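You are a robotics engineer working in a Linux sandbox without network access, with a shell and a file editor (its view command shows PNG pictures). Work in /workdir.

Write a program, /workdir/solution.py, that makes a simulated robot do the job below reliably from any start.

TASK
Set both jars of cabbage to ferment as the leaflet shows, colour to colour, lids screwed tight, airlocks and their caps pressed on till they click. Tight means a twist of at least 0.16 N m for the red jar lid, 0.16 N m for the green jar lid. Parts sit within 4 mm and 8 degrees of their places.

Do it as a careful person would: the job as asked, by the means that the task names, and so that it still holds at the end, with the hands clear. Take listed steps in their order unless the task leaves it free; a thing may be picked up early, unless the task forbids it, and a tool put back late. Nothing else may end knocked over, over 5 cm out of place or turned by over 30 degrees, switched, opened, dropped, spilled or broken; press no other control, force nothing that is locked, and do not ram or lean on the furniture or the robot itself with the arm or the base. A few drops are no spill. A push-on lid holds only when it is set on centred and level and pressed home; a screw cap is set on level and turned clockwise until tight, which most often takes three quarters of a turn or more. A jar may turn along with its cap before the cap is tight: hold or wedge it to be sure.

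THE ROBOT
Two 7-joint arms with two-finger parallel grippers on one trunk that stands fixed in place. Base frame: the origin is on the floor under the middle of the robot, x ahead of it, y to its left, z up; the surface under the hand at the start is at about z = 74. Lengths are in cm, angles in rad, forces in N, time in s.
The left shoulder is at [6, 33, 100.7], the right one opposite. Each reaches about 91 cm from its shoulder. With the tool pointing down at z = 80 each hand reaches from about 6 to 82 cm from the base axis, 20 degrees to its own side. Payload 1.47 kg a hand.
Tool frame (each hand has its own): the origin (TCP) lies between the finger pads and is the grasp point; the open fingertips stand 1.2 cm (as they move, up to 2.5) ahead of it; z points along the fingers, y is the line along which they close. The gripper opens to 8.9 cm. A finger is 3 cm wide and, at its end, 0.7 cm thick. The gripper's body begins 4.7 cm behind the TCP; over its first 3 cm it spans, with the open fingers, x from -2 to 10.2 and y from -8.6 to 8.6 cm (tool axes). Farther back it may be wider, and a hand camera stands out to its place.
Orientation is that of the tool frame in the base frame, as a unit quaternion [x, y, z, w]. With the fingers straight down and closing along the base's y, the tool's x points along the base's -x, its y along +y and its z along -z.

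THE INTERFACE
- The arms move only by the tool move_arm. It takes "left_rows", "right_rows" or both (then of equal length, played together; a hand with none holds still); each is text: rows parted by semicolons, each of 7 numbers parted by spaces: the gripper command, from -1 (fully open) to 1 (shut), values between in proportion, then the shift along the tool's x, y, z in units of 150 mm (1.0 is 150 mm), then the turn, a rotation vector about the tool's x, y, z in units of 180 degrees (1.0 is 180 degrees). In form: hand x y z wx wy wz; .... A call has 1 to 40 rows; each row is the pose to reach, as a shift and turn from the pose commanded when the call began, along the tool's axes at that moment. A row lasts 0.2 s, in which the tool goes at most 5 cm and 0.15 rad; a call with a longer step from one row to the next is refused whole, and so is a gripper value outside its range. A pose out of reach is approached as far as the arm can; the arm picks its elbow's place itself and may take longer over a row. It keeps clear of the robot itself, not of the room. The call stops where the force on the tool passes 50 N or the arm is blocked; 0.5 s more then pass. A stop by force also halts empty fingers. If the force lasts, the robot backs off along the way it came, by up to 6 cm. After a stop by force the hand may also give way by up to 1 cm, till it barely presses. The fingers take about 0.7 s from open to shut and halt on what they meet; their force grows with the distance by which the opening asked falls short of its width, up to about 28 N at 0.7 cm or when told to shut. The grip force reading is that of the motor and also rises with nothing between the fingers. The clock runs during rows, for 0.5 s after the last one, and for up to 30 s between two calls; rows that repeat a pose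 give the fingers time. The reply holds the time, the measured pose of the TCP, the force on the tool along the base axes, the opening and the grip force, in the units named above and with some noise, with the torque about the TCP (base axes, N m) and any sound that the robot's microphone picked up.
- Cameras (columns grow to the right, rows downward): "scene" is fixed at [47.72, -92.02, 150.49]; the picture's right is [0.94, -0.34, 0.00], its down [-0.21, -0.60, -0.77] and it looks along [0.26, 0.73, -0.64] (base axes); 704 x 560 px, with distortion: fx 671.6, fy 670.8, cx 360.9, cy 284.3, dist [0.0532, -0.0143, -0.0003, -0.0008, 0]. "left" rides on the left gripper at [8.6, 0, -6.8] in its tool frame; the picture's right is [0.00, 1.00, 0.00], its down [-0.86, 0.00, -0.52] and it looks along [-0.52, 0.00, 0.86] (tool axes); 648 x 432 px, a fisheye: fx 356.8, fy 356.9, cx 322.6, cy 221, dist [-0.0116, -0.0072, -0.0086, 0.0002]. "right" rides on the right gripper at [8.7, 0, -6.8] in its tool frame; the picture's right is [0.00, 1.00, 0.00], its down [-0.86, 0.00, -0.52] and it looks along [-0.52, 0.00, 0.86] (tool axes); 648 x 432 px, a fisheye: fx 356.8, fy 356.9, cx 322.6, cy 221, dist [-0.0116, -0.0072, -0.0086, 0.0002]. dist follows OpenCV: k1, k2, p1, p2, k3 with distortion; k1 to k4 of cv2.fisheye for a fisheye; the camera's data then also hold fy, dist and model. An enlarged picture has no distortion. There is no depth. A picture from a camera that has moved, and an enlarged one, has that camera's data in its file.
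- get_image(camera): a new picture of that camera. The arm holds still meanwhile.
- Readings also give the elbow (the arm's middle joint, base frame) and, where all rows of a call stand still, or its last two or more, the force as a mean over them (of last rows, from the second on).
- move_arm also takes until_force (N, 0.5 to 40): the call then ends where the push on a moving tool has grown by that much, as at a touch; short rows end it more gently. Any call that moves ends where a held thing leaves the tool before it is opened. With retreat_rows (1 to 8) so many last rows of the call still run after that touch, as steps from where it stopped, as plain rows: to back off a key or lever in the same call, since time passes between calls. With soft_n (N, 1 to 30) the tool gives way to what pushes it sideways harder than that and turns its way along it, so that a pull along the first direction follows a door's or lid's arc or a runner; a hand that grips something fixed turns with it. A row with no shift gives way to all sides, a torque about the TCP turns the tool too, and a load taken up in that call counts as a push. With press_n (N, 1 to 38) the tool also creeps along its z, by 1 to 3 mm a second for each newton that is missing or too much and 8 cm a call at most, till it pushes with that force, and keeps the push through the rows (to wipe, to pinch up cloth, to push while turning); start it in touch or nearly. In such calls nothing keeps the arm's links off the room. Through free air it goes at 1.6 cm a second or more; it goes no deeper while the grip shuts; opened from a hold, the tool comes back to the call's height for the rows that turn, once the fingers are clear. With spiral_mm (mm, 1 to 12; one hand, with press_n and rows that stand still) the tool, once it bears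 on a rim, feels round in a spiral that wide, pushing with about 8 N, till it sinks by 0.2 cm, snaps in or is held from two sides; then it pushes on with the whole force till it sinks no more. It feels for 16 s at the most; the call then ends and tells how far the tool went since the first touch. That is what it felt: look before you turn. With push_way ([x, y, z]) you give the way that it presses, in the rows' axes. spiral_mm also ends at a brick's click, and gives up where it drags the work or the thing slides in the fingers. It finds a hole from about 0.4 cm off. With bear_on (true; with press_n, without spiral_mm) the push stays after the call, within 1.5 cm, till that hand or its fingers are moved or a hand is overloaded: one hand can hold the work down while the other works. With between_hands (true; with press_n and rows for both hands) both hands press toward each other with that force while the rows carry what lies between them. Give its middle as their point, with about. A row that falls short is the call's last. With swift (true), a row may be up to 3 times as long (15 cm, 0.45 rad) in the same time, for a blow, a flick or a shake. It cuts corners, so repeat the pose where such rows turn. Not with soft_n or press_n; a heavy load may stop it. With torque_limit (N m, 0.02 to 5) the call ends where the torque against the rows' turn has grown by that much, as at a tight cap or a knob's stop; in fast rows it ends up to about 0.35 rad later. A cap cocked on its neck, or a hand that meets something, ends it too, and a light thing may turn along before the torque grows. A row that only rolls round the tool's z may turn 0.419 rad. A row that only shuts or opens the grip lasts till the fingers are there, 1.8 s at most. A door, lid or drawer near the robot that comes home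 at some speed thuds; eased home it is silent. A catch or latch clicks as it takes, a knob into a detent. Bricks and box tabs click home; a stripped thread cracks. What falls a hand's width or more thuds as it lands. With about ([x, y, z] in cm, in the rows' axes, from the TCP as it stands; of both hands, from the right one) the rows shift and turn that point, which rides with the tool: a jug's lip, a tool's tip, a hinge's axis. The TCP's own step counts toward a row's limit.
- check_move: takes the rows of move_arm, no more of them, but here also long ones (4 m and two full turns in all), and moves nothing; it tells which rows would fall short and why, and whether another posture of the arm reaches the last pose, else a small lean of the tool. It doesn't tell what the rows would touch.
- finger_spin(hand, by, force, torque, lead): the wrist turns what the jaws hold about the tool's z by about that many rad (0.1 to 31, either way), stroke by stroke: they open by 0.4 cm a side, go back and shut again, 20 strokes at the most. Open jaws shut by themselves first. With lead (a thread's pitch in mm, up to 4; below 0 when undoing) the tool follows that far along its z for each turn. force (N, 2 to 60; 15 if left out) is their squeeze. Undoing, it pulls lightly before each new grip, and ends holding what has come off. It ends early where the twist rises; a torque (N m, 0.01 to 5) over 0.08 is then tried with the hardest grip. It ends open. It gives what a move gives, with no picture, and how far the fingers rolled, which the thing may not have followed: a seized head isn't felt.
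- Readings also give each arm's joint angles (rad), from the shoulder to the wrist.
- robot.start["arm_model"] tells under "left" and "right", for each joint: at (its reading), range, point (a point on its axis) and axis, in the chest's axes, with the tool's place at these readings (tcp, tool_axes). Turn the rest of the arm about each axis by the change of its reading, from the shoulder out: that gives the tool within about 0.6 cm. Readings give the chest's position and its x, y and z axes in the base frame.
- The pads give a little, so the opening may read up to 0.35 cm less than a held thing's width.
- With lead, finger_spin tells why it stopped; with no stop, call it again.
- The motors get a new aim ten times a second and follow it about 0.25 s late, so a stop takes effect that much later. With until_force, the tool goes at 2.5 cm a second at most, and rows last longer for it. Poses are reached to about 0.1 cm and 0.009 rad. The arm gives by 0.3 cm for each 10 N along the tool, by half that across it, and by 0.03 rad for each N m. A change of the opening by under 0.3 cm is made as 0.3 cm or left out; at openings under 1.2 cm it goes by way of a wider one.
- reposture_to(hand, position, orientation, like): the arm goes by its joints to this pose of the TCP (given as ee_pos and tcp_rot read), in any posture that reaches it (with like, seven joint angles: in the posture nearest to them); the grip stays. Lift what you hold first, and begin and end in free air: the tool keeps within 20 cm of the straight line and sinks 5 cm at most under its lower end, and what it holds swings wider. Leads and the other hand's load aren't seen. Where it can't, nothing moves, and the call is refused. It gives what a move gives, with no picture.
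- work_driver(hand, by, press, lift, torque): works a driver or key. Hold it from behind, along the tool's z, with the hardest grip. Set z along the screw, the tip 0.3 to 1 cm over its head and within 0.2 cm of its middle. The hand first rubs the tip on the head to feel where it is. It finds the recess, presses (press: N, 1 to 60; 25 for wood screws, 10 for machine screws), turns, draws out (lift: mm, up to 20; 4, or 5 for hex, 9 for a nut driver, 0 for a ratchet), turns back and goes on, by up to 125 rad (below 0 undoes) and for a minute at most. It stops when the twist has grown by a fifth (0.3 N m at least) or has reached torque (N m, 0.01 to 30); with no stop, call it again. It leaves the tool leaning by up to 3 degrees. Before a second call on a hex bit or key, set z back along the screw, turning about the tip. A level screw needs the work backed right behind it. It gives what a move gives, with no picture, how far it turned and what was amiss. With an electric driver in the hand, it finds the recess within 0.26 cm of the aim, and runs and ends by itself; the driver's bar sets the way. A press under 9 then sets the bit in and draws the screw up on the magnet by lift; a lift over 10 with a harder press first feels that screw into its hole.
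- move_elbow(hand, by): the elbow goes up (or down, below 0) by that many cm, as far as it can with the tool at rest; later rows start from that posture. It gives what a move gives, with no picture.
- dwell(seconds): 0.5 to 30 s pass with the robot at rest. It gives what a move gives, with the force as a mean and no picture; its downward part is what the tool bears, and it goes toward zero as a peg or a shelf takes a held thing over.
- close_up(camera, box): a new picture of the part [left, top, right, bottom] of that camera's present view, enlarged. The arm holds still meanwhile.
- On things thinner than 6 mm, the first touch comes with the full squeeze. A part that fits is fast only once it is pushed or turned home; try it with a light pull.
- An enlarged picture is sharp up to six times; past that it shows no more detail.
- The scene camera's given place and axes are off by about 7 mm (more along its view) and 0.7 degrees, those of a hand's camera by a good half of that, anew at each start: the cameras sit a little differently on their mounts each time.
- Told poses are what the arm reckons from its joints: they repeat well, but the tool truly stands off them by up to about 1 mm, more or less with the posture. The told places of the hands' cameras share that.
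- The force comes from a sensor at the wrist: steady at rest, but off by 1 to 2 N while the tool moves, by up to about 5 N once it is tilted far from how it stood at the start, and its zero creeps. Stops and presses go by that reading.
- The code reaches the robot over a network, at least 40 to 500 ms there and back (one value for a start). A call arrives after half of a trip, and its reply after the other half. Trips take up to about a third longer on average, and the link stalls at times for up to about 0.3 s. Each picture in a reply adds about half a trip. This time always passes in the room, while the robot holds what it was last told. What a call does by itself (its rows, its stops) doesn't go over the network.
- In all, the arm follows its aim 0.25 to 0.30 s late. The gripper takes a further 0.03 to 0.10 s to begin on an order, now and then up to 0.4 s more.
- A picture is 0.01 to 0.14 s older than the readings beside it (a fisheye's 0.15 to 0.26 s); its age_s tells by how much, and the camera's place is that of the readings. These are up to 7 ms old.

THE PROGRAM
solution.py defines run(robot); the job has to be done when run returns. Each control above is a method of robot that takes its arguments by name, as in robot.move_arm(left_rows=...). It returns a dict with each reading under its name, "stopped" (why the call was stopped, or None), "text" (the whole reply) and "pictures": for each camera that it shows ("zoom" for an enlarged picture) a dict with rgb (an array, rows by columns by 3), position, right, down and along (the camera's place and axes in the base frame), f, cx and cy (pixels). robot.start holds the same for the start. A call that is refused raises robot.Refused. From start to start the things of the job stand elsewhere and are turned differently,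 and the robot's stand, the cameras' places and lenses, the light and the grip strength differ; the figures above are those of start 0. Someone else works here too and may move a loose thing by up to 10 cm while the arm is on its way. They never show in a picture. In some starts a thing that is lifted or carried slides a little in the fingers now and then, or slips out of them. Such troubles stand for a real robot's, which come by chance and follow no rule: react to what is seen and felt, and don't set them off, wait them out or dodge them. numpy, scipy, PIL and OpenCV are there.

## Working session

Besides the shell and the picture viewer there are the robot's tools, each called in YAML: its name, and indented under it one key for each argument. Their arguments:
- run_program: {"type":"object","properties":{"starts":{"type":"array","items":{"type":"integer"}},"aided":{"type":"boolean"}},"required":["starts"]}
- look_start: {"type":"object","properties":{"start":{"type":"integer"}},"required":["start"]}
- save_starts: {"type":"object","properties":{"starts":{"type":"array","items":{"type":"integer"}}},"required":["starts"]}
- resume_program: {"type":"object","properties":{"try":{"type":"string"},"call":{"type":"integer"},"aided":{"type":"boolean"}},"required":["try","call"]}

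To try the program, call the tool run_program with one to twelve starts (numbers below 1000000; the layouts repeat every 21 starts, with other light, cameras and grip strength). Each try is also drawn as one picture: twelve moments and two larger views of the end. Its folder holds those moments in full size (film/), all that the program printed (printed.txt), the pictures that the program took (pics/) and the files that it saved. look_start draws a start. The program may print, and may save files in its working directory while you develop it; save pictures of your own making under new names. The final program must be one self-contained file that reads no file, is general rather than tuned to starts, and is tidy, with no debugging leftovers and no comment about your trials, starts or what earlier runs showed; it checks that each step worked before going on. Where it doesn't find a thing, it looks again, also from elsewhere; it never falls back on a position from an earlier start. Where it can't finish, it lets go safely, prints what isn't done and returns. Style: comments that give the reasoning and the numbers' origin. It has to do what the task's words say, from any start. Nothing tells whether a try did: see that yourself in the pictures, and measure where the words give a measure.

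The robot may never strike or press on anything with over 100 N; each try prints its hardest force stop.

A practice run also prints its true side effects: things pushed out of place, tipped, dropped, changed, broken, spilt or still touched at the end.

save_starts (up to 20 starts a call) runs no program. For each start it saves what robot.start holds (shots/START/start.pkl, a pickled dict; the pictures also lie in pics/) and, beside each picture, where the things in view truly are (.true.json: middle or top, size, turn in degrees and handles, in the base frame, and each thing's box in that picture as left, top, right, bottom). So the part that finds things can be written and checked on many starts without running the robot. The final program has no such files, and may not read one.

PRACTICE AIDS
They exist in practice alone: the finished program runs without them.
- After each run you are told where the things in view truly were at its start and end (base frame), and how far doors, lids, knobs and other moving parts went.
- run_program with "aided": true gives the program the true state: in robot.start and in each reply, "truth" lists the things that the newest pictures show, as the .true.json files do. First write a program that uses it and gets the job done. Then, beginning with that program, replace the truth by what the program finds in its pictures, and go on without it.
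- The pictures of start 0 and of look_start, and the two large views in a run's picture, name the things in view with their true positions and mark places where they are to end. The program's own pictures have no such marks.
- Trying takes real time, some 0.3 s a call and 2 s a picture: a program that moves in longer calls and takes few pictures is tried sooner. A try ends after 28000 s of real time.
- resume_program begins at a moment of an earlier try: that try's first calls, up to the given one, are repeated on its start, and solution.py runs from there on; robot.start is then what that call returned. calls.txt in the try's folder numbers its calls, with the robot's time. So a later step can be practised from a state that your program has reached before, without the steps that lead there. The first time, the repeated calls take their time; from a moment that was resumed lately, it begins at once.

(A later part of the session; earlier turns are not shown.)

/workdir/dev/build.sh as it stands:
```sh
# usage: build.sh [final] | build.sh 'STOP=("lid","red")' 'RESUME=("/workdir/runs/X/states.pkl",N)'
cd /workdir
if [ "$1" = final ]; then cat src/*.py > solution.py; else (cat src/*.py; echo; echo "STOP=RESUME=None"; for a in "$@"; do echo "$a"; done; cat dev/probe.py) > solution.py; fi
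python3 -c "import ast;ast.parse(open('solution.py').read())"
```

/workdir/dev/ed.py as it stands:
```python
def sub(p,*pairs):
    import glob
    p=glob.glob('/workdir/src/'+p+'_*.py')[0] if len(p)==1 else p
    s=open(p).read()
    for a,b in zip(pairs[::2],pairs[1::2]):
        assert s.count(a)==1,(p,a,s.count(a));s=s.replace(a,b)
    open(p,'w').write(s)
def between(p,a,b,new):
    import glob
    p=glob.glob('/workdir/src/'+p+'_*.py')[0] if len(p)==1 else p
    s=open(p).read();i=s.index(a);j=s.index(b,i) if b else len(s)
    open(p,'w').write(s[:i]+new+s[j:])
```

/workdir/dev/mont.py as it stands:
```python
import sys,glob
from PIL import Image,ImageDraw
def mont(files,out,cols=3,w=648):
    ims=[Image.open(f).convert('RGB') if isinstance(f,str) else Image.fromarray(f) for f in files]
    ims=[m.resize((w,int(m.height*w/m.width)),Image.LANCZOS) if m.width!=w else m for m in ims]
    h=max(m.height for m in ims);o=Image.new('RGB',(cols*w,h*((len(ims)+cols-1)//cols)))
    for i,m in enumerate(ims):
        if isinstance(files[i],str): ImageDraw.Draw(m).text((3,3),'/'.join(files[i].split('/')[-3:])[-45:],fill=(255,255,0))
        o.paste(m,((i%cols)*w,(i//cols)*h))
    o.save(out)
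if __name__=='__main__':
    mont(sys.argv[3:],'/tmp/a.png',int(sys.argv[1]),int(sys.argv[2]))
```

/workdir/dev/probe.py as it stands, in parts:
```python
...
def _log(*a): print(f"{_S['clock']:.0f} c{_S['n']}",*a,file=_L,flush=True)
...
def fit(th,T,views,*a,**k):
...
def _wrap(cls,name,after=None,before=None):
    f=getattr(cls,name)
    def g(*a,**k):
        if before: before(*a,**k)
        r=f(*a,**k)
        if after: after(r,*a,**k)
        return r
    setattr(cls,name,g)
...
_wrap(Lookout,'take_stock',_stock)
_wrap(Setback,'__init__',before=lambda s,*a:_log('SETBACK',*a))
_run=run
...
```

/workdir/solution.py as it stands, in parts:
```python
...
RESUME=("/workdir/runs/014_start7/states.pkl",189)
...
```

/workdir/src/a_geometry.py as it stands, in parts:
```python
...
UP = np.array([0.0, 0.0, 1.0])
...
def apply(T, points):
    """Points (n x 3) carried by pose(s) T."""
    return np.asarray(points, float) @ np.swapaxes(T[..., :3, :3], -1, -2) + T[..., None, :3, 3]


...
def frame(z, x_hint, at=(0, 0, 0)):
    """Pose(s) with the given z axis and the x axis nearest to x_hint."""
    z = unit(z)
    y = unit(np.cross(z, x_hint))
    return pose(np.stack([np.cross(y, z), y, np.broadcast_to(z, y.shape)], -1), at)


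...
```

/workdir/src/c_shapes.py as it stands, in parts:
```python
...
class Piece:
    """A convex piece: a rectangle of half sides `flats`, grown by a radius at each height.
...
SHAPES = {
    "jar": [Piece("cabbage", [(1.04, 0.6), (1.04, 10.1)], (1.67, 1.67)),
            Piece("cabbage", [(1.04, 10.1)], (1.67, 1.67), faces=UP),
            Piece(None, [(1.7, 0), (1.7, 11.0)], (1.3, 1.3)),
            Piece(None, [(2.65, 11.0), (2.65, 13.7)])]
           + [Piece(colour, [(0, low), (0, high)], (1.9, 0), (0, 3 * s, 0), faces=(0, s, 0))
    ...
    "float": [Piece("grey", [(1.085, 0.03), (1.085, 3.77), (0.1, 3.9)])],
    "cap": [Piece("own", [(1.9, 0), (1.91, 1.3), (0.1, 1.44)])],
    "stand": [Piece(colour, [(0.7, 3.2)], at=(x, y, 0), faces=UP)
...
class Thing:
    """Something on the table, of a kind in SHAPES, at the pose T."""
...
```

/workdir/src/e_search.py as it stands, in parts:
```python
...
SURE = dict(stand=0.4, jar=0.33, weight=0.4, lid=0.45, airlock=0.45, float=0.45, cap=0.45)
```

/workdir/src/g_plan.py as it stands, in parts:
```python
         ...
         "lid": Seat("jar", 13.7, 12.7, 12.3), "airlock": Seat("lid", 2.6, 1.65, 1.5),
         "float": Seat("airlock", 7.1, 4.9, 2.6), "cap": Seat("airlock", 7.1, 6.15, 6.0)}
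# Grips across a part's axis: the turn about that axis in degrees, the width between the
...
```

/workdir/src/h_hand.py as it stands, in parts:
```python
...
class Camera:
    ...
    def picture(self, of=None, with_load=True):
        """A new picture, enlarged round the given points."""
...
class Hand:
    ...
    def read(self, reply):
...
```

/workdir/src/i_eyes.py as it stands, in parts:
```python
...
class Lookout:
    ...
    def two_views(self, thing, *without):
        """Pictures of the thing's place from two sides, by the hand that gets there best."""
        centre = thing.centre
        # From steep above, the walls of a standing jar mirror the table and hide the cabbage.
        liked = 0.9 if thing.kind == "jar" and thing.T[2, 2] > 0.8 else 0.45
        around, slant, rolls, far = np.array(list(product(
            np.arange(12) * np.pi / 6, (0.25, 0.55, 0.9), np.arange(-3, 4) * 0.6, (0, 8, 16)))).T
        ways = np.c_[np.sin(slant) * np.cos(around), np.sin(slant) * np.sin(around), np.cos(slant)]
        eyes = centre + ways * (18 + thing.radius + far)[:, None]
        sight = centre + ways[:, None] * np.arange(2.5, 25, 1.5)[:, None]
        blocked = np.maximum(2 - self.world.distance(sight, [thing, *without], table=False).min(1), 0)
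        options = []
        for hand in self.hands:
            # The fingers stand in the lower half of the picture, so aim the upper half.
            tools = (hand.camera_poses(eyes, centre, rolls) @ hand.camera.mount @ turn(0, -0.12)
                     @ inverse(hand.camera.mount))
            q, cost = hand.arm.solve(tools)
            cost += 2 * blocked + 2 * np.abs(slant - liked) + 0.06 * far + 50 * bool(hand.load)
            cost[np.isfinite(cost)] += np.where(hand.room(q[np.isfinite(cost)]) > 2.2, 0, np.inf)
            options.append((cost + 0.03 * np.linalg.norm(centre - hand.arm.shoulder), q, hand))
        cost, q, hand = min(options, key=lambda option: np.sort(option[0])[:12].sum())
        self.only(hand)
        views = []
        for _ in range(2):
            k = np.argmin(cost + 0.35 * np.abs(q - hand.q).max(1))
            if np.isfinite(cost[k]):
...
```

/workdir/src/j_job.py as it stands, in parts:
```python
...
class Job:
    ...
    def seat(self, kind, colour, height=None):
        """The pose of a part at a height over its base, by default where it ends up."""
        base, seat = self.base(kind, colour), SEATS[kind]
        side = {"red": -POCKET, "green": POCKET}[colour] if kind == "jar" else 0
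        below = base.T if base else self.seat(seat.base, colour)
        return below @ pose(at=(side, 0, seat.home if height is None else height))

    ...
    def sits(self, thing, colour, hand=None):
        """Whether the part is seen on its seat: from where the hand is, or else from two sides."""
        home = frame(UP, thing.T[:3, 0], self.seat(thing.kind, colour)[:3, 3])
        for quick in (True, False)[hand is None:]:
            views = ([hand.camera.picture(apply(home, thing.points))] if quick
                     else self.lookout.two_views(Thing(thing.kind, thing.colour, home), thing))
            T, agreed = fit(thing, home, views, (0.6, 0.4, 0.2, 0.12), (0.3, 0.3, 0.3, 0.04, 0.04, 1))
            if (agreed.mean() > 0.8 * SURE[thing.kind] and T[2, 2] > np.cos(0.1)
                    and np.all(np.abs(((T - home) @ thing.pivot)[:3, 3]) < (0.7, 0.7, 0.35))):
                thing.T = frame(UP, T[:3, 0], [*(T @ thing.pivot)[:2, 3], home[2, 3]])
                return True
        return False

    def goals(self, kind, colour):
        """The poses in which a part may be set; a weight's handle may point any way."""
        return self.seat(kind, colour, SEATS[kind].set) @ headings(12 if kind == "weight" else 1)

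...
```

```bash
cd /workdir; cat /tmp/det.txt; grep -E -v " \. .*(repo|w [0-9.]+$)" runs/015_start7/log.txt | cut -c1-150 | head -56; python3 dev/mont.py 6 240 $(ls runs/015_start7/o*.jpg | sed -n '7p;14,38p' | head -24)
```

```text
0 23.9 gJA:50e0.4t6
1 21.6
2 23.0 rJA:45e0.6t8
3 24.8
4 22.4 rJA:50e0.7t7
5 20.3
6 20.3
7 25.1
8 25.1 BO:58e0.3
9 28.9
10 26.4
11 28.3
12 21.4
13 24.8
14 23.5
15 23.3 rJA:44
16 24.7 rJA:51t5 gJA:78e0.4
17 22.0 rJA:43e0.6t8
18 24.7 rJA:43e0.7t11
19 28.0
427 c190 ==== STEP airlock red
435 c195 locate red airlock 0.92 d -0.0 0.0 -0.0 at 43.2 28.3 75.6 t90 err -0.11 -0.13 -0.00 t90
435 c195 PLAN red airlock right tilt 45 hold -45 w3.2 open 4.8 final True cost 0.6
443 c199 grasp red airlock 0.92 n51 d 0.02 0.19 0.05 r0.2 at 43.2 28.5 75.6 t90 err -0.08 0.07 0.05 t90
446 c200   . r move 44.17 26.54 77.05 F 0.2 0.5 -0.7 M 0.03 0.06 0.05 w 4.83 un=6
460 c207 sight_base red lid 0.84 n137 d 0.21 0.32 0.03 r4.4 at 65.6 12.3 88.9 t0 err 0.07 0.02 0.05 t0
460 c208 measure_hold red airlock 0.70 n38 d -0.07 0.17 -0.11 r0.0 at 61.3 6.0 94.2 t0 err 0.01 0.03 -0.03 t0
460 c208 measure_hold red airlock 0.73 n38 d -0.08 0.17 -0.11 r0.7 at 61.3 6.0 94.2 t1 err 0.04 0.02 -0.03 t0
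471 c212   . r move 64.25 12.75 94.80 F -0.6 0.6 -0.1 M -0.03 0.06 -0.03 w 3.19 un=3 stopped=FORCE
474 c213   . r move 64.33 12.79 94.82 F -0.9 0.1 0.6 M -0.04 0.06 -0.03 w 3.19 un=22 stopped=FORCE
485 c218   . r move 65.00 12.71 99.01 F -0.5 1.0 1.4 M -0.08 0.04 -0.07 w 2.39 un=28 stopped=FORCE heard=snap
489 c222 sits red airlock 0.67 n45 d 0.18 -0.04 0.06 r5.2 at 65.6 12.3 92.6 t3 err 0.08 0.04 0.03 t0
489 c222 ==== STEP airlock green
496 c227 locate green airlock 0.91 d 0.1 -0.0 0.0 at 83.7 -34.2 75.6 t90 err -0.04 0.05 -0.00 t90
496 c227 PLAN green airlock right tilt 15 hold 105 w3.2 open 4.8 final True cost 2.4
500 c229 grasp green airlock 0.94 n51 d -0.04 -0.00 0.01 r0.2 at 83.6 -34.3 75.6 t90 err -0.08 0.04 0.01 t90
503 c230   . r move 83.54 -34.22 77.13 F 0.4 0.5 -0.4 M -0.07 0.05 -0.01 w 4.79 un=6
507 c233 REFUSED reposture_to {'position': '58.71 -7.43 94.29', 'like': '-0.00 0.88 0.00 1.59 1.57 1.91 -2.44'}
527 c238 sight_base green lid 0.68 n115 d -0.59 0.01 0.09 r6.1 at 65.8 0.0 88.9 t0 err 0.01 0.21 0.10 t0
527 c239 measure_hold green airlock 0.63 n30 d -0.05 0.19 0.01 r0.0 at 68.4 -7.9 103.4 t0 err -0.04 0.11 0.05 t0
527 c239 measure_hold green airlock 0.62 n34 d 0.01 -0.14 0.09 r4.3 at 68.4 -8.0 103.4 t4 err -0.03 0.04 0.13 t0
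543 c243   . r move 66.33 -1.58 92.65 F 0.1 1.2 -0.3 M 0.19 0.03 0.14 w 3.15 un=3 stopped=FORCE
546 c244   . r move 66.38 -1.57 92.51 F -1.2 0.4 2.2 M 0.07 0.07 0.11 w 3.15 un=22 stopped=FORCE heard=snap
549 c247 sits green airlock 0.56 n49 d -0.02 0.03 0.04 r7.9 at 65.8 0.0 92.7 t0 err -0.03 0.12 0.06 t0
549 c247 ==== STEP float red
559 c253 locate float 0.86 d -0.0 -0.0 -0.0 at 64.4 35.4 77.5 t0 err -0.12 -0.13 0.04 t0
559 c253 PLAN float left tilt 0 hold 0 w2.2 open 3.8 final True cost 0.1
563 c256 grasp float 0.83 n31 d 0.01 0.01 0.02 r0.1 at 64.4 35.4 77.6 t0 err -0.11 -0.11 0.06 t0
566 c257   . l move 64.43 35.37 80.61 F 0.1 -0.3 0.1 M 0.05 0.01 0.01 w 3.84 un=6
574 c264 sight_base red airlock 0.77 n62 d -0.13 -0.17 0.04 r4.3 at 65.4 12.2 92.6 t0 err -0.08 -0.12 0.01 t0
574 c265 measure_hold float 0.96 n22 d -0.00 -0.05 0.10 r0.0 at 63.5 6.3 98.9 t0 err -0.11 -0.09 0.11 t0
574 c265 measure_hold float 0.96 n22 d -0.00 -0.05 0.08 r0.3 at 63.5 6.3 98.9 t0 err -0.12 -0.09 0.10 t0
584 c268   . l move 65.37 12.20 98.90 F 0.0 -0.4 0.3 M 0.06 -0.01 0.02 w 2.17 un=3
586 c271 sits float 0.33 n31 d 0.11 -0.16 -0.17 r7.9 at 65.5 12.0 93.5 t1 err 0.05 -0.16 0.36 t0
594 c277 sits float 0.15 n69 d -0.09 -0.10 -0.50 r0.8 at 65.3 12.1 93.1 t0 err -0.17 -0.12 0.04 t0
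594 c277 NOT SITTING float
594 c277 SETBACK the float does not sit right
594 c277 ==== STEP float red
598 c281 sits float 0.15 n70 d -0.09 -0.07 -0.51 r1.2 at 65.3 12.1 93.1 t0 err -0.16 -0.09 0.02 t0
598 c281 NOT SITTING float
602 c285 locate float 0.48 d 0.3 0.1 1.0 at 65.6 12.2 97.0 t7 err 0.13 0.05 3.86 t0
602 c285 PLAN float left tilt 0 hold 7 w2.2 open 3.8 final True cost 0.1
605 c287 grasp float 0.34 n30 d -0.14 -0.03 0.07 r0.1 at 65.5 12.2 97.0 t7 err -0.00 0.01 3.93 t0
608 c288   . l move 65.90 12.25 100.22 F 0.2 -0.5 0.3 M 0.08 0.04 0.02 w 3.76 un=6
611 c291 SETBACK the fingers did not get hold of the float
611 c291 ==== STEP float red
618 c297 sits float 0.15 n68 d -0.08 -0.10 -0.50 r0.3 at 65.3 12.1 93.1 t0 err -0.16 -0.12 0.03 t0
618 c297 NOT SITTING float
622 c301 locate float 0.32 d -0.3 -0.0 0.3 at 65.4 12.2 97.3 t3 err -0.15 0.02 4.19 t0
627 c305 locate float 0.16 d 1.1 0.8 -2.8 at 82.0 25.3 77.5 t0 err 16.50 13.12 -15.57 t0
683 c334 locate float 0.37 d 0.2 0.5 -0.3 at 88.0 -11.3 74.8 t114 err 24.88 16.00 -2.70 t0
689 c338 locate float 0.05 d 0.4 0.2 1.5 at 60.6 -27.3 76.9 t90 err -2.53 -0.04 -0.65 t0
741 c365 locate float 0.32 d 0.2 0.6 -0.1 at 75.4 -52.3 78.9 t19 err 12.33 -24.96 1.41 t0
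748 c369 locate float 0.17 d 0.2 -0.6 -0.5 at 63.1 -25.9 76.2 t81 err -0.05 1.39 -1.27 t0
791 c391 SETBACK the float is nowhere to be seen
791 c391 ==== STEP float red
```

View /tmp/a.png

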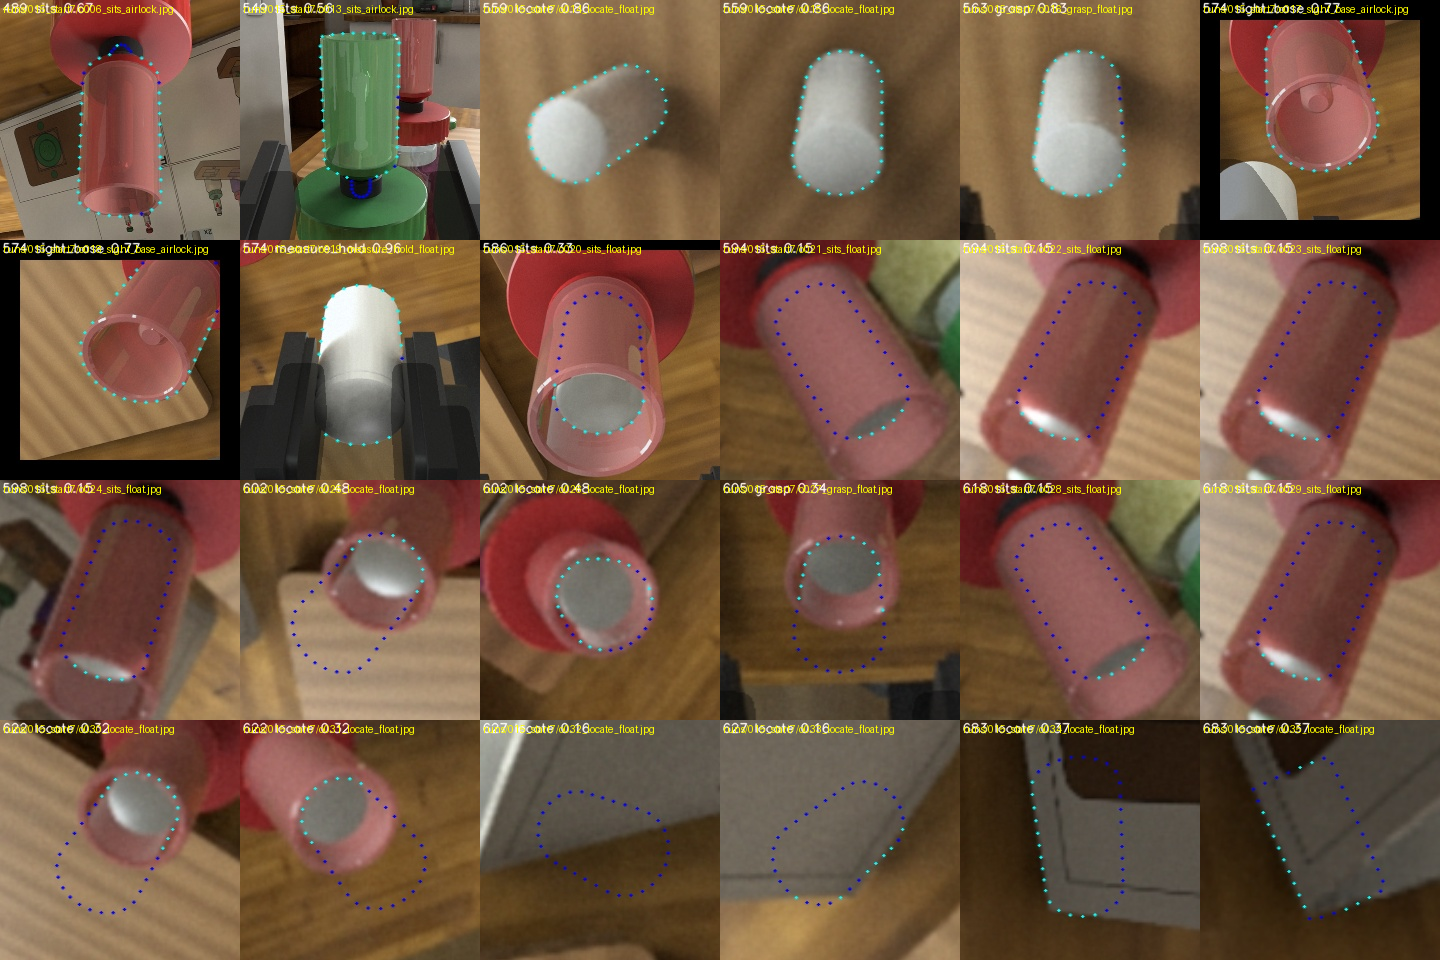

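```bash
cd /workdir
python3 - <<'E'
exec(open('dev/ed.py').read())
sub('c','''    "cap": [Piece''','''    "dome": [Piece("grey", [(1.085, 3.7), (1.085, 3.77), (0.1, 3.9)])],   # what shows of a float in place
    "cap": [Piece''')
sub('g','7.1, 4.9, 2.6)','7.1, 4.9, 2.1)')
sub('i','''        liked = 0.9 if thing.kind == "jar" and thing.T[2, 2] > 0.8 else 0.45
''','''        liked = {"jar": 0.9, "dome": 0.0}.get(thing.kind, 0.45) if thing.T[2, 2] > 0.8 else 0.45
''','cost += 2 * blocked + 2 * np.abs(slant - liked)','cost += 2 * blocked + (2 if liked else 9) * np.abs(slant - liked)')
between('j','''        home = frame(UP, thing.T[:3, 0]''','''    def goals(''','''        home = frame(UP, thing.T[:3, 0], self.seat(thing.kind, colour)[:3, 3])
        shown = Thing("dome" if thing.kind == "float" else thing.kind, thing.colour, home)
        for quick in (True, False)[hand is None:]:
            views = ([hand.camera.picture(apply(home, shown.points))] if quick
                     else self.lookout.two_views(shown, thing))
            T, agreed = fit(shown, home, views, (0.6, 0.4, 0.2, 0.12), (0.3, 0.3, 0.3, 0.04, 0.04, 1))
            away = ((T - home) @ shown.pivot)[:3, 3]
            if (agreed.mean() > 0.8 * SURE[thing.kind] and T[2, 2] > np.cos(0.1)
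                    and np.all(np.abs(away) < (0.7, 0.7, 0.35))):
                thing.T = frame(UP, T[:3, 0], home[:3, 3] + away * (1 - UP))
                return True
        return False

''')
sub('dev/probe.py',"""_wrap(Setback,'__init__',before=lambda s,*a:_log('SETBACK',*a))""","""def _sb(s,*a):
    _log('SETBACK',*a);_S['sb']=_S.get('sb',0)+1+2*('nowhere' in a[0])
    if _S['sb']>MAXSET: _log('GAVE UP');raise SystemExit
_wrap(Setback,'__init__',before=_sb)""")
sub('dev/build.sh','STOP=RESUME=None','STOP=RESUME=None;MAXSET=6')
E
cat > dev/sum.sh <<'E'
# usage: sum.sh RUNPREFIX : the noteworthy lines of each try
cd /workdir
for d in $(ls -d runs/$1_* | sort -V); do echo "## $d $(tail -1 $d/log.txt)"; grep -E "SETBACK|STOCK|ASIDE|LOOKOVER|NOT SIT|Error|GAVE|final False|PLAN.*None|thud|crack|passed its|blocked|INJECT" $d/log.txt | sed -E 's/ F .* w / w /' | cut -c1-${2:-120}; awk '/==== STEP/{if(n>1)printf "%s:%d probes; ",s,n; s=$5" "$6;n=0} /un=3( |$)/{n++} END{if(n>1)printf "%s:%d probes",s,n; print ""}' $d/log.txt | grep .; done
E
bash dev/build.sh
```

```text
(no output)
```

run_program:
  starts: [0,1,2,3,4,5,11,12]
  aided: true

```text
start 0: the program ran to its end; ended at 1039 s after 509 calls; force stops 0; side effects: none; picture: runs/016_start0/film.png
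truly, at the start (base frame, cm): jar stand middle [63.5, -9.0, 75.6], turned -90.0 degrees; red cabbage jar middle [52.3, 14.6, 82.4], turned -35.0 degrees; glass weight middle [48.2, 0.1, 75.5], turned 88.0 degrees; airlock float middle [65.0, 22.8, 77.5], turned -90.0 degrees; white cabbage jar middle [54.3, -44.6, 82.4], turned 178.0 degrees; glass weight middle [62.4, -33.8, 77.1], turned 91.0 degrees; airlock float middle [64.5, -38.5, 77.5], turned -90.0 degrees; red jar lid middle [74.5, -9.8, 75.3], turned -156.0 degrees; red airlock middle [45.8, 28.9, 75.6], turned 105.0 degrees; red airlock cap middle [71.7, -38.3, 76.3], turned -12.0 degrees; green jar lid middle [51.8, -19.2, 75.3], turned 50.0 degrees; green airlock middle [88.8, -54.3, 75.6], turned -128.0 degrees; green airlock cap middle [61.5, 29.0, 76.3], turned 1.0 degrees; fermenting set right board middle [63.5, -38.5, 74.8], turned -90.0 degrees; fermenting set left board middle [64.0, 22.8, 74.8], turned -90.0 degrees
truly, at the end (base frame, cm): jar stand middle [63.5, -9.0, 75.6], turned -91.0 degrees; red cabbage jar middle [63.6, -2.8, 82.0], turned -91.0 degrees; glass weight middle [63.7, -2.7, 87.0], turned 44.0 degrees; white cabbage jar middle [63.4, -15.2, 82.0], turned -92.0 degrees; glass weight middle [63.4, -15.2, 87.0], turned 117.0 degrees; red jar lid middle [63.6, -2.8, 88.8], turned -135.0 degrees; red airlock middle [63.6, -2.8, 92.6], turned 61.0 degrees; red airlock cap middle [63.6, -2.8, 95.8], turned 44.0 degrees; green jar lid middle [63.4, -15.2, 88.8], turned 84.0 degrees; green airlock middle [63.4, -15.2, 92.6], turned -102.0 degrees; green airlock cap middle [63.4, -15.2, 95.8], turned -56.0 degrees
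Setback: the float has slid too far in the fingers.
Setback: the float has slid too far in the fingers.
Both jars are set up.

start 1: the program ran to its end; ended at 797 s after 357 calls; force stops 0; side effects: none; picture: runs/016_start1/film.png
truly, at the start (base frame, cm): jar stand middle [64.2, -2.8, 75.6], turned -89.0 degrees; red cabbage jar middle [49.2, 27.7, 82.4], turned -114.0 degrees; glass weight middle [78.5, 40.5, 75.5], turned 64.0 degrees; airlock float middle [64.5, 25.5, 77.5], turned -90.0 degrees; white cabbage jar middle [49.9, -4.1, 80.8], turned 104.0 degrees; glass weight middle [53.4, -14.1, 75.5], turned -9.0 degrees; airlock float middle [64.5, -33.5, 77.5], turned -90.0 degrees; red jar lid middle [66.3, -50.5, 75.3], turned 110.0 degrees; red airlock middle [47.6, 4.9, 75.6], turned 129.0 degrees; red airlock cap middle [67.2, -28.3, 76.3], turned -60.0 degrees; green jar lid middle [74.6, 17.6, 76.9], turned -4.0 degrees; green airlock middle [73.9, -10.0, 75.6], turned -75.0 degrees; green airlock cap middle [62.1, 40.9, 74.7], turned -178.0 degrees; fermenting set left board middle [63.5, 25.5, 74.8], turned -90.0 degrees; fermenting set right board middle [63.5, -33.5, 74.8], turned -90.0 degrees
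truly, at the end (base frame, cm): jar stand middle [64.1, -2.8, 75.6], turned -89.0 degrees; red cabbage jar middle [64.0, 3.5, 82.0], turned -91.0 degrees; glass weight middle [64.2, -8.9, 87.0], turned -28.0 degrees; white cabbage jar middle [64.2, -9.0, 82.0], turned 92.0 degrees; glass weight middle [64.0, 3.4, 87.0], turned -1.0 degrees; red jar lid middle [64.0, 3.5, 88.8], turned -157.0 degrees; red airlock middle [64.0, 3.5, 92.6], turned 130.0 degrees; red airlock cap middle [64.0, 3.5, 95.8], turned -9.0 degrees; green jar lid middle [64.2, -9.0, 88.8], turned -20.0 degrees; green airlock middle [64.2, -9.0, 92.6], turned -75.0 degrees; green airlock cap middle [64.2, -9.0, 95.8], turned 93.0 degrees
Both jars are set up.

start 2: the program ran to its end; ended at 911 s after 453 calls; force stops 0; side effects: none; picture: runs/016_start2/film.png
truly, at the start (base frame, cm): jar stand middle [62.1, -3.9, 75.6], turned -93.0 degrees; red cabbage jar middle [49.2, 30.6, 82.4], turned 146.0 degrees; glass weight middle [77.1, -1.0, 75.5], turned 176.0 degrees; airlock float middle [64.1, 24.9, 77.5], turned -88.0 degrees; white cabbage jar middle [50.4, -14.5, 80.8], turned -15.0 degrees; glass weight middle [80.7, -46.0, 76.3], turned -46.0 degrees; airlock float middle [64.5, -33.5, 77.5], turned -90.0 degrees; red jar lid middle [46.9, 0.5, 75.3], turned 156.0 degrees; red airlock middle [74.3, 7.1, 75.6], turned 177.0 degrees; red airlock cap middle [56.0, -42.4, 76.3], turned 165.0 degrees; green jar lid middle [75.3, 28.8, 76.9], turned -107.0 degrees; green airlock middle [46.4, -39.1, 75.6], turned 95.0 degrees; green airlock cap middle [69.0, 42.0, 74.7], turned -142.0 degrees; fermenting set left board middle [63.1, 24.9, 74.8], turned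 -88.0 degrees; fermenting set right board middle [63.5, -33.5, 74.8], turned -90.0 degrees
truly, at the end (base frame, cm): jar stand middle [62.0, -3.9, 75.6], turned -95.0 degrees; red cabbage jar middle [62.6, 2.3, 82.0], turned 84.0 degrees; glass weight middle [62.7, 2.3, 87.0], turned 147.0 degrees; white cabbage jar middle [61.5, -10.1, 82.0], turned -96.0 degrees; glass weight middle [61.7, -10.2, 87.0], turned 145.0 degrees; red jar lid middle [62.6, 2.3, 88.8], turned 158.0 degrees; red airlock middle [62.6, 2.3, 92.6], turned 72.0 degrees; red airlock cap middle [62.6, 2.2, 95.8], turned 111.0 degrees; green jar lid middle [61.5, -10.1, 88.8], turned -75.0 degrees; green airlock middle [61.5, -10.1, 92.6], turned -36.0 degrees; green airlock cap middle [61.5, -10.1, 95.8], turned 139.0 degrees
Both jars are set up.

start 3: the program ran to its end; ended at 987 s after 433 calls; force stops 0; side effects: none; picture: runs/016_start3/film.png
truly, at the start (base frame, cm): jar stand middle [68.5, 1.0, 75.6], turned -90.0 degrees; red cabbage jar middle [94.3, 33.2, 77.0], turned -80.0 degrees; glass weight middle [74.8, 22.4, 77.1], turned -56.0 degrees; airlock float middle [69.5, 30.5, 77.5], turned -90.0 degrees; white cabbage jar middle [79.9, 6.8, 80.8], turned 103.0 degrees; glass weight middle [57.3, -6.0, 75.5], turned 108.0 degrees; airlock float middle [67.4, -29.7, 77.5], turned -99.0 degrees; red jar lid middle [64.9, -17.5, 76.9], turned 71.0 degrees; red airlock middle [53.2, 7.9, 75.6], turned 149.0 degrees; red airlock cap middle [49.7, -32.6, 75.7], turned 69.0 degrees; green jar lid middle [70.2, 39.7, 76.9], turned 85.0 degrees; green airlock middle [80.3, -3.4, 75.6], turned -105.0 degrees; green airlock cap middle [55.0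, 34.3, 76.3], turned 29.0 degrees; fermenting set right board middle [66.5, -29.5, 74.8], turned -99.0 degrees; fermenting set leaflet middle [96.6, -2.0, 87.3], turned -91.0 degrees
truly, at the end (base frame, cm): jar stand middle [68.5, 1.0, 75.6], turned -91.0 degrees; red cabbage jar middle [68.6, 7.2, 82.0], turned -92.0 degrees; glass weight middle [68.6, 7.2, 87.0], turned -60.0 degrees; white cabbage jar middle [68.4, -5.2, 82.0], turned 89.0 degrees; glass weight middle [68.4, -5.3, 87.0], turned 60.0 degrees; red jar lid middle [68.6, 7.2, 88.8], turned 118.0 degrees; red airlock middle [68.6, 7.2, 92.6], turned 78.0 degrees; red airlock cap middle [68.6, 7.2, 95.8], turned -132.0 degrees; green jar lid middle [68.4, -5.2, 88.8], turned 78.0 degrees; green airlock middle [68.4, -5.2, 92.6], turned 109.0 degrees; green airlock cap middle [68.4, -5.2, 95.8], turned 67.0 degrees
Both jars are set up.

start 4: the program ran to its end; ended at 974 s after 442 calls; force stops 0; side effects: none; picture: runs/016_start4/film.png
truly, at the start (base frame, cm): jar stand middle [64.9, -14.1, 75.6], turned -90.0 degrees; red cabbage jar middle [47.3, -0.8, 80.8], turned -81.0 degrees; glass weight middle [52.7, -12.6, 75.5], turned -21.0 degrees; airlock float middle [64.5, 15.5, 77.5], turned -90.0 degrees; white cabbage jar middle [88.4, -53.9, 77.0], turned -96.0 degrees; glass weight middle [59.8, -52.6, 77.1], turned -65.0 degrees; airlock float middle [64.1, -42.9, 77.5], turned -89.0 degrees; red jar lid middle [46.7, -33.0, 76.4], turned 54.0 degrees; red airlock middle [76.9, 38.3, 75.6], turned 144.0 degrees; red airlock cap middle [69.9, -53.3, 76.3], turned 84.0 degrees; green jar lid middle [57.4, 3.9, 76.9], turned 159.0 degrees; green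 airlock middle [80.4, -62.3, 75.6], turned -3.0 degrees; green airlock cap middle [70.4, 25.0, 76.3], turned 12.0 degrees; fermenting set left board middle [63.5, 15.5, 74.8], turned -90.0 degrees
truly, at the end (base frame, cm): jar stand middle [64.8, -14.1, 75.6], turned -92.0 degrees; red cabbage jar middle [65.0, -7.9, 82.0], turned -91.0 degrees; glass weight middle [65.1, -7.9, 87.0], turned -30.0 degrees; white cabbage jar middle [64.6, -20.3, 82.0], turned -94.0 degrees; glass weight middle [64.7, -20.3, 87.0], turned -4.0 degrees; red jar lid middle [65.0, -7.9, 88.8], turned 175.0 degrees; red airlock middle [65.0, -7.9, 92.6], turned 79.0 degrees; red airlock cap middle [65.0, -7.9, 95.8], turned 91.0 degrees; green jar lid middle [64.6, -20.3, 88.8], turned 134.0 degrees; green airlock middle [64.6, -20.3, 92.6], turned -69.0 degrees; green airlock cap middle [64.6, -20.3, 95.8], turned 17.0 degrees
Both jars are set up.

start 5: the program ran to its end; ended at 967 s after 432 calls; force stops 0; side effects: none; picture: runs/016_start5/film.png
truly, at the start (base frame, cm): jar stand middle [64.3, -12.9, 75.6], turned -98.0 degrees; red cabbage jar middle [58.0, 9.3, 82.4], turned -151.0 degrees; glass weight middle [49.7, 5.9, 76.3], turned 0.0 degrees; airlock float middle [63.9, 19.6, 77.5], turned -94.0 degrees; white cabbage jar middle [49.1, -48.3, 82.4], turned -136.0 degrees; glass weight middle [44.8, -23.9, 75.5], turned -76.0 degrees; airlock float middle [61.0, -40.9, 77.5], turned -90.0 degrees; red jar lid middle [61.0, -47.3, 76.9], turned -103.0 degrees; red airlock middle [85.4, 30.2, 75.6], turned 76.0 degrees; red airlock cap middle [74.9, -53.8, 75.6], turned 115.0 degrees; green jar lid middle [48.4, -3.5, 75.3],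 turned -179.0 degrees; green airlock middle [67.1, -57.7, 75.6], turned -161.0 degrees; green airlock cap middle [56.4, 26.9, 76.3], turned -147.0 degrees; fermenting set right board middle [60.0, -40.9, 74.8], turned -90.0 degrees; fermenting set left board middle [62.9, 19.7, 74.8], turned -94.0 degrees
truly, at the end (base frame, cm): jar stand middle [64.3, -12.9, 75.6], turned -98.0 degrees; red cabbage jar middle [65.2, -6.8, 82.0], turned -100.0 degrees; glass weight middle [65.3, -6.9, 87.0], turned 66.0 degrees; white cabbage jar middle [63.5, -19.1, 82.0], turned -99.0 degrees; glass weight middle [63.5, -19.0, 87.0], turned -130.0 degrees; red jar lid middle [65.2, -6.8, 88.8], turned -52.0 degrees; red airlock middle [65.2, -6.8, 92.6], turned 1.0 degrees; red airlock cap middle [65.2, -6.8, 95.7], turned 162.0 degrees; green jar lid middle [63.5, -19.1, 88.8], turned 160.0 degrees; green airlock middle [63.5, -19.1, 92.6], turned -87.0 degrees; green airlock cap middle [63.5, -19.1, 95.8], turned -178.0 degrees
Setback: the red jar has turned in the fingers.
Setback: the red cap has moved.
Both jars are set up.

start 11: the program ran to its end; ended at 874 s after 391 calls; force stops 0; side effects: none; picture: runs/016_start11/film.png
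truly, at the start (base frame, cm): jar stand middle [65.8, -10.3, 75.6], turned -94.0 degrees; red cabbage jar middle [58.2, 44.7, 77.5], turned 1.0 degrees; glass weight middle [57.2, 8.5, 77.1], turned 41.0 degrees; airlock float middle [62.1, 20.3, 77.5], turned -90.0 degrees; white cabbage jar middle [72.0, -63.3, 77.5], turned -6.0 degrees; glass weight middle [57.0, -52.3, 77.1], turned 37.0 degrees; airlock float middle [60.8, -40.3, 77.5], turned -87.0 degrees; red jar lid middle [69.0, -33.2, 76.9], turned -51.0 degrees; red airlock middle [82.7, 26.0, 75.6], turned -58.0 degrees; red airlock cap middle [47.6, -18.4, 74.7], turned 19.0 degrees; green jar lid middle [45.6, 9.6, 76.4], turned -148.0 degrees; green airlock middle [64.7, -60.5, 75.6], turned 93.0 degrees; green airlock cap middle [43.8, 24.3, 74.7], turned -79.0 degrees; fermenting set right board middle [59.8, -40.3, 74.8], turned -87.0 degrees; fermenting set left board middle [61.1, 20.3, 74.8], turned -90.0 degrees
truly, at the end (base frame, cm): jar stand middle [65.8, -10.3, 75.6], turned -96.0 degrees; red cabbage jar middle [66.4, -4.0, 82.0], turned -97.0 degrees; glass weight middle [66.5, -4.0, 87.0], turned 23.0 degrees; white cabbage jar middle [65.2, -16.5, 82.0], turned 85.0 degrees; glass weight middle [65.2, -16.6, 87.0], turned 39.0 degrees; red jar lid middle [66.4, -4.0, 88.8], turned -32.0 degrees; red airlock middle [66.4, -4.0, 92.6], turned -139.0 degrees; red airlock cap middle [66.4, -4.0, 95.8], turned 55.0 degrees; green jar lid middle [65.2, -16.5, 88.8], turned -174.0 degrees; green airlock middle [65.2, -16.5, 92.6], turned 122.0 degrees; green airlock cap middle [65.2, -16.5, 95.8], turned -76.0 degrees
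Both jars are set up.

start 12: the program ran to its end; ended at 709 s after 364 calls; force stops 0; side effects: none; picture: runs/016_start12/film.png
truly, at the start (base frame, cm): jar stand middle [65.3, -4.9, 75.6], turned -86.0 degrees; red cabbage jar middle [69.3, 34.6, 82.4], turned -144.0 degrees; glass weight middle [48.1, 3.6, 75.5], turned 162.0 degrees; airlock float middle [61.2, 27.6, 77.5], turned -89.0 degrees; white cabbage jar middle [60.5, -41.1, 82.4], turned 157.0 degrees; glass weight middle [73.2, -48.9, 76.4], turned 161.0 degrees; airlock float middle [63.2, -34.1, 77.5], turned -93.0 degrees; red jar lid middle [43.9, -38.0, 75.3], turned 61.0 degrees; red airlock middle [54.4, 10.5, 75.6], turned -101.0 degrees; red airlock cap middle [76.0, -19.7, 74.7], turned -38.0 degrees; green jar lid middle [50.2, -7.9, 75.3], turned -115.0 degrees; green airlock middle [70.9, -41.4, 78.1], turned -93.0 degrees; green airlock cap middle [57.0, 20.9, 76.3], turned 83.0 degrees; fermenting set left board middle [60.2, 27.6, 74.8], turned -89.0 degrees; fermenting set right board middle [62.2, -34.0, 74.8], turned -93.0 degrees
truly, at the end (base frame, cm): jar stand middle [65.3, -4.9, 75.6], turned -87.0 degrees; red cabbage jar middle [64.9, 1.3, 82.0], turned -87.0 degrees; glass weight middle [64.9, 1.3, 87.0], turned 153.0 degrees; white cabbage jar middle [65.6, -11.2, 82.0], turned -88.0 degrees; glass weight middle [65.6, -11.2, 87.0], turned -133.0 degrees; red jar lid middle [64.9, 1.3, 88.8], turned 96.0 degrees; red airlock middle [64.9, 1.3, 92.6], turned -105.0 degrees; red airlock cap middle [64.9, 1.3, 95.8], turned -30.0 degrees; green jar lid middle [65.6, -11.2, 88.8], turned -130.0 degrees; green airlock middle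 [65.6, -11.2, 92.6], turned -70.0 degrees; green airlock cap middle [65.6, -11.2, 95.8], turned 58.0 degrees
Setback: the red airlock has moved.
Both jars are set up.
```

```bash
cd /workdir; bash dev/sum.sh 016
```

```text
## runs/016_start0 1038 c509 END cpu 67
75 c31 ==== ASIDE red lid
110 c35 PLAN red lid right tilt 15 hold 15 w5.95 open 7.6 final False cost 0.5
482 c202 PLAN red airlock left tilt 30 hold -120 w3.2 open 4.8 final False cost 6.4
564 c243 PLAN green airlock right tilt 45 hold 90 w7.1 open 8.9 final False cost 7.5
744 c340 SETBACK the float has slid too far in the fingers
852 c412 SETBACK the float has slid too far in the fingers
float green:9 probes; 
## runs/016_start1 797 c357 END cpu 58
385 c155 PLAN green lid left tilt 15 hold 15 w5.95 open 7.6 final False cost 4.4
## runs/016_start2 911 c451 END cpu 62
229 c112 PLAN weight right tilt 45 hold 45 w4.4 open 6.0 final False cost 6.0
303 c156 PLAN weight right tilt 44 hold 60 w0.8 open 1.6 final False cost 4.7
464 c222 PLAN green lid left tilt 15 hold 15 w5.95 open 7.6 final False cost 4.3
652 c300 PLAN green airlock right tilt 8 hold 90 w7.1 open 8.7 final False cost 6.2
jar green:7 probes; 
## runs/016_start3 987 c431 END cpu 76
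112 c35 PLAN red jar left tilt 45 hold 135 w6.0 open 7.6 final False cost 6.4
369 c150 PLAN red lid left tilt 30 hold 30 w5.95 open 7.6 final False cost 4.3
487 c197 PLAN green lid left tilt 15 hold 15 w5.95 open 7.6 final False cost 4.4
658 c269 PLAN green airlock right tilt 45 hold 135 w3.2 open 4.8 final False cost 6.4
## runs/016_start4 974 c440 END cpu 63
194 c83 PLAN green jar right tilt 30 hold 120 w6.0 open 7.6 final False cost 11.4
493 c224 PLAN red lid right tilt 5 hold -30 w5.95 open 7.6 final False cost 4.4
jar red:7 probes; jar green:10 probes; 
## runs/016_start5 967 c431 END cpu 64
77 c31 STOCK float at 100.9 -75.5 78.1 t66 err 39.92 -34.58 0.62 t0
134 c44 SETBACK the red jar has turned in the fingers
853 c369 SETBACK the red cap has moved
## runs/016_start11 874 c389 END cpu 76
75 c31 STOCK green cap at 43.6 24.4 75.0 t19 err -0.16 0.09 0.26 t0
182 c62 PLAN green jar right tilt 45 hold 135 w7.0 open 8.6 final False cost 24.6
218 c80 PLAN green jar right tilt 30 hold -60 w7.0 open 8.6 final False cost 6.4
## runs/016_start12 709 c364 END cpu 59
239 c107 PLAN weight right tilt 35 hold 30 w0.8 open 1.6 final False cost 4.1
450 c201 SETBACK the red airlock has moved
```

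```bash
cd /workdir && cp -r src /tmp/src_016 && mkdir -p backup && cp -r src backup/src_016
python3 -c "
from PIL import Image
print(Image.open('runs/016_start11/film.png').size)"; ls runs/016_start11/film
```

```text
(1280, 1000)
00_0s.png
01_25s.png
02_53s.png
03_114s.png
04_154s.png
05_200s.png
06_251s.png
07_317s.png
08_398s.png
09_600s.png
10_743s.png
11_874s.png
```

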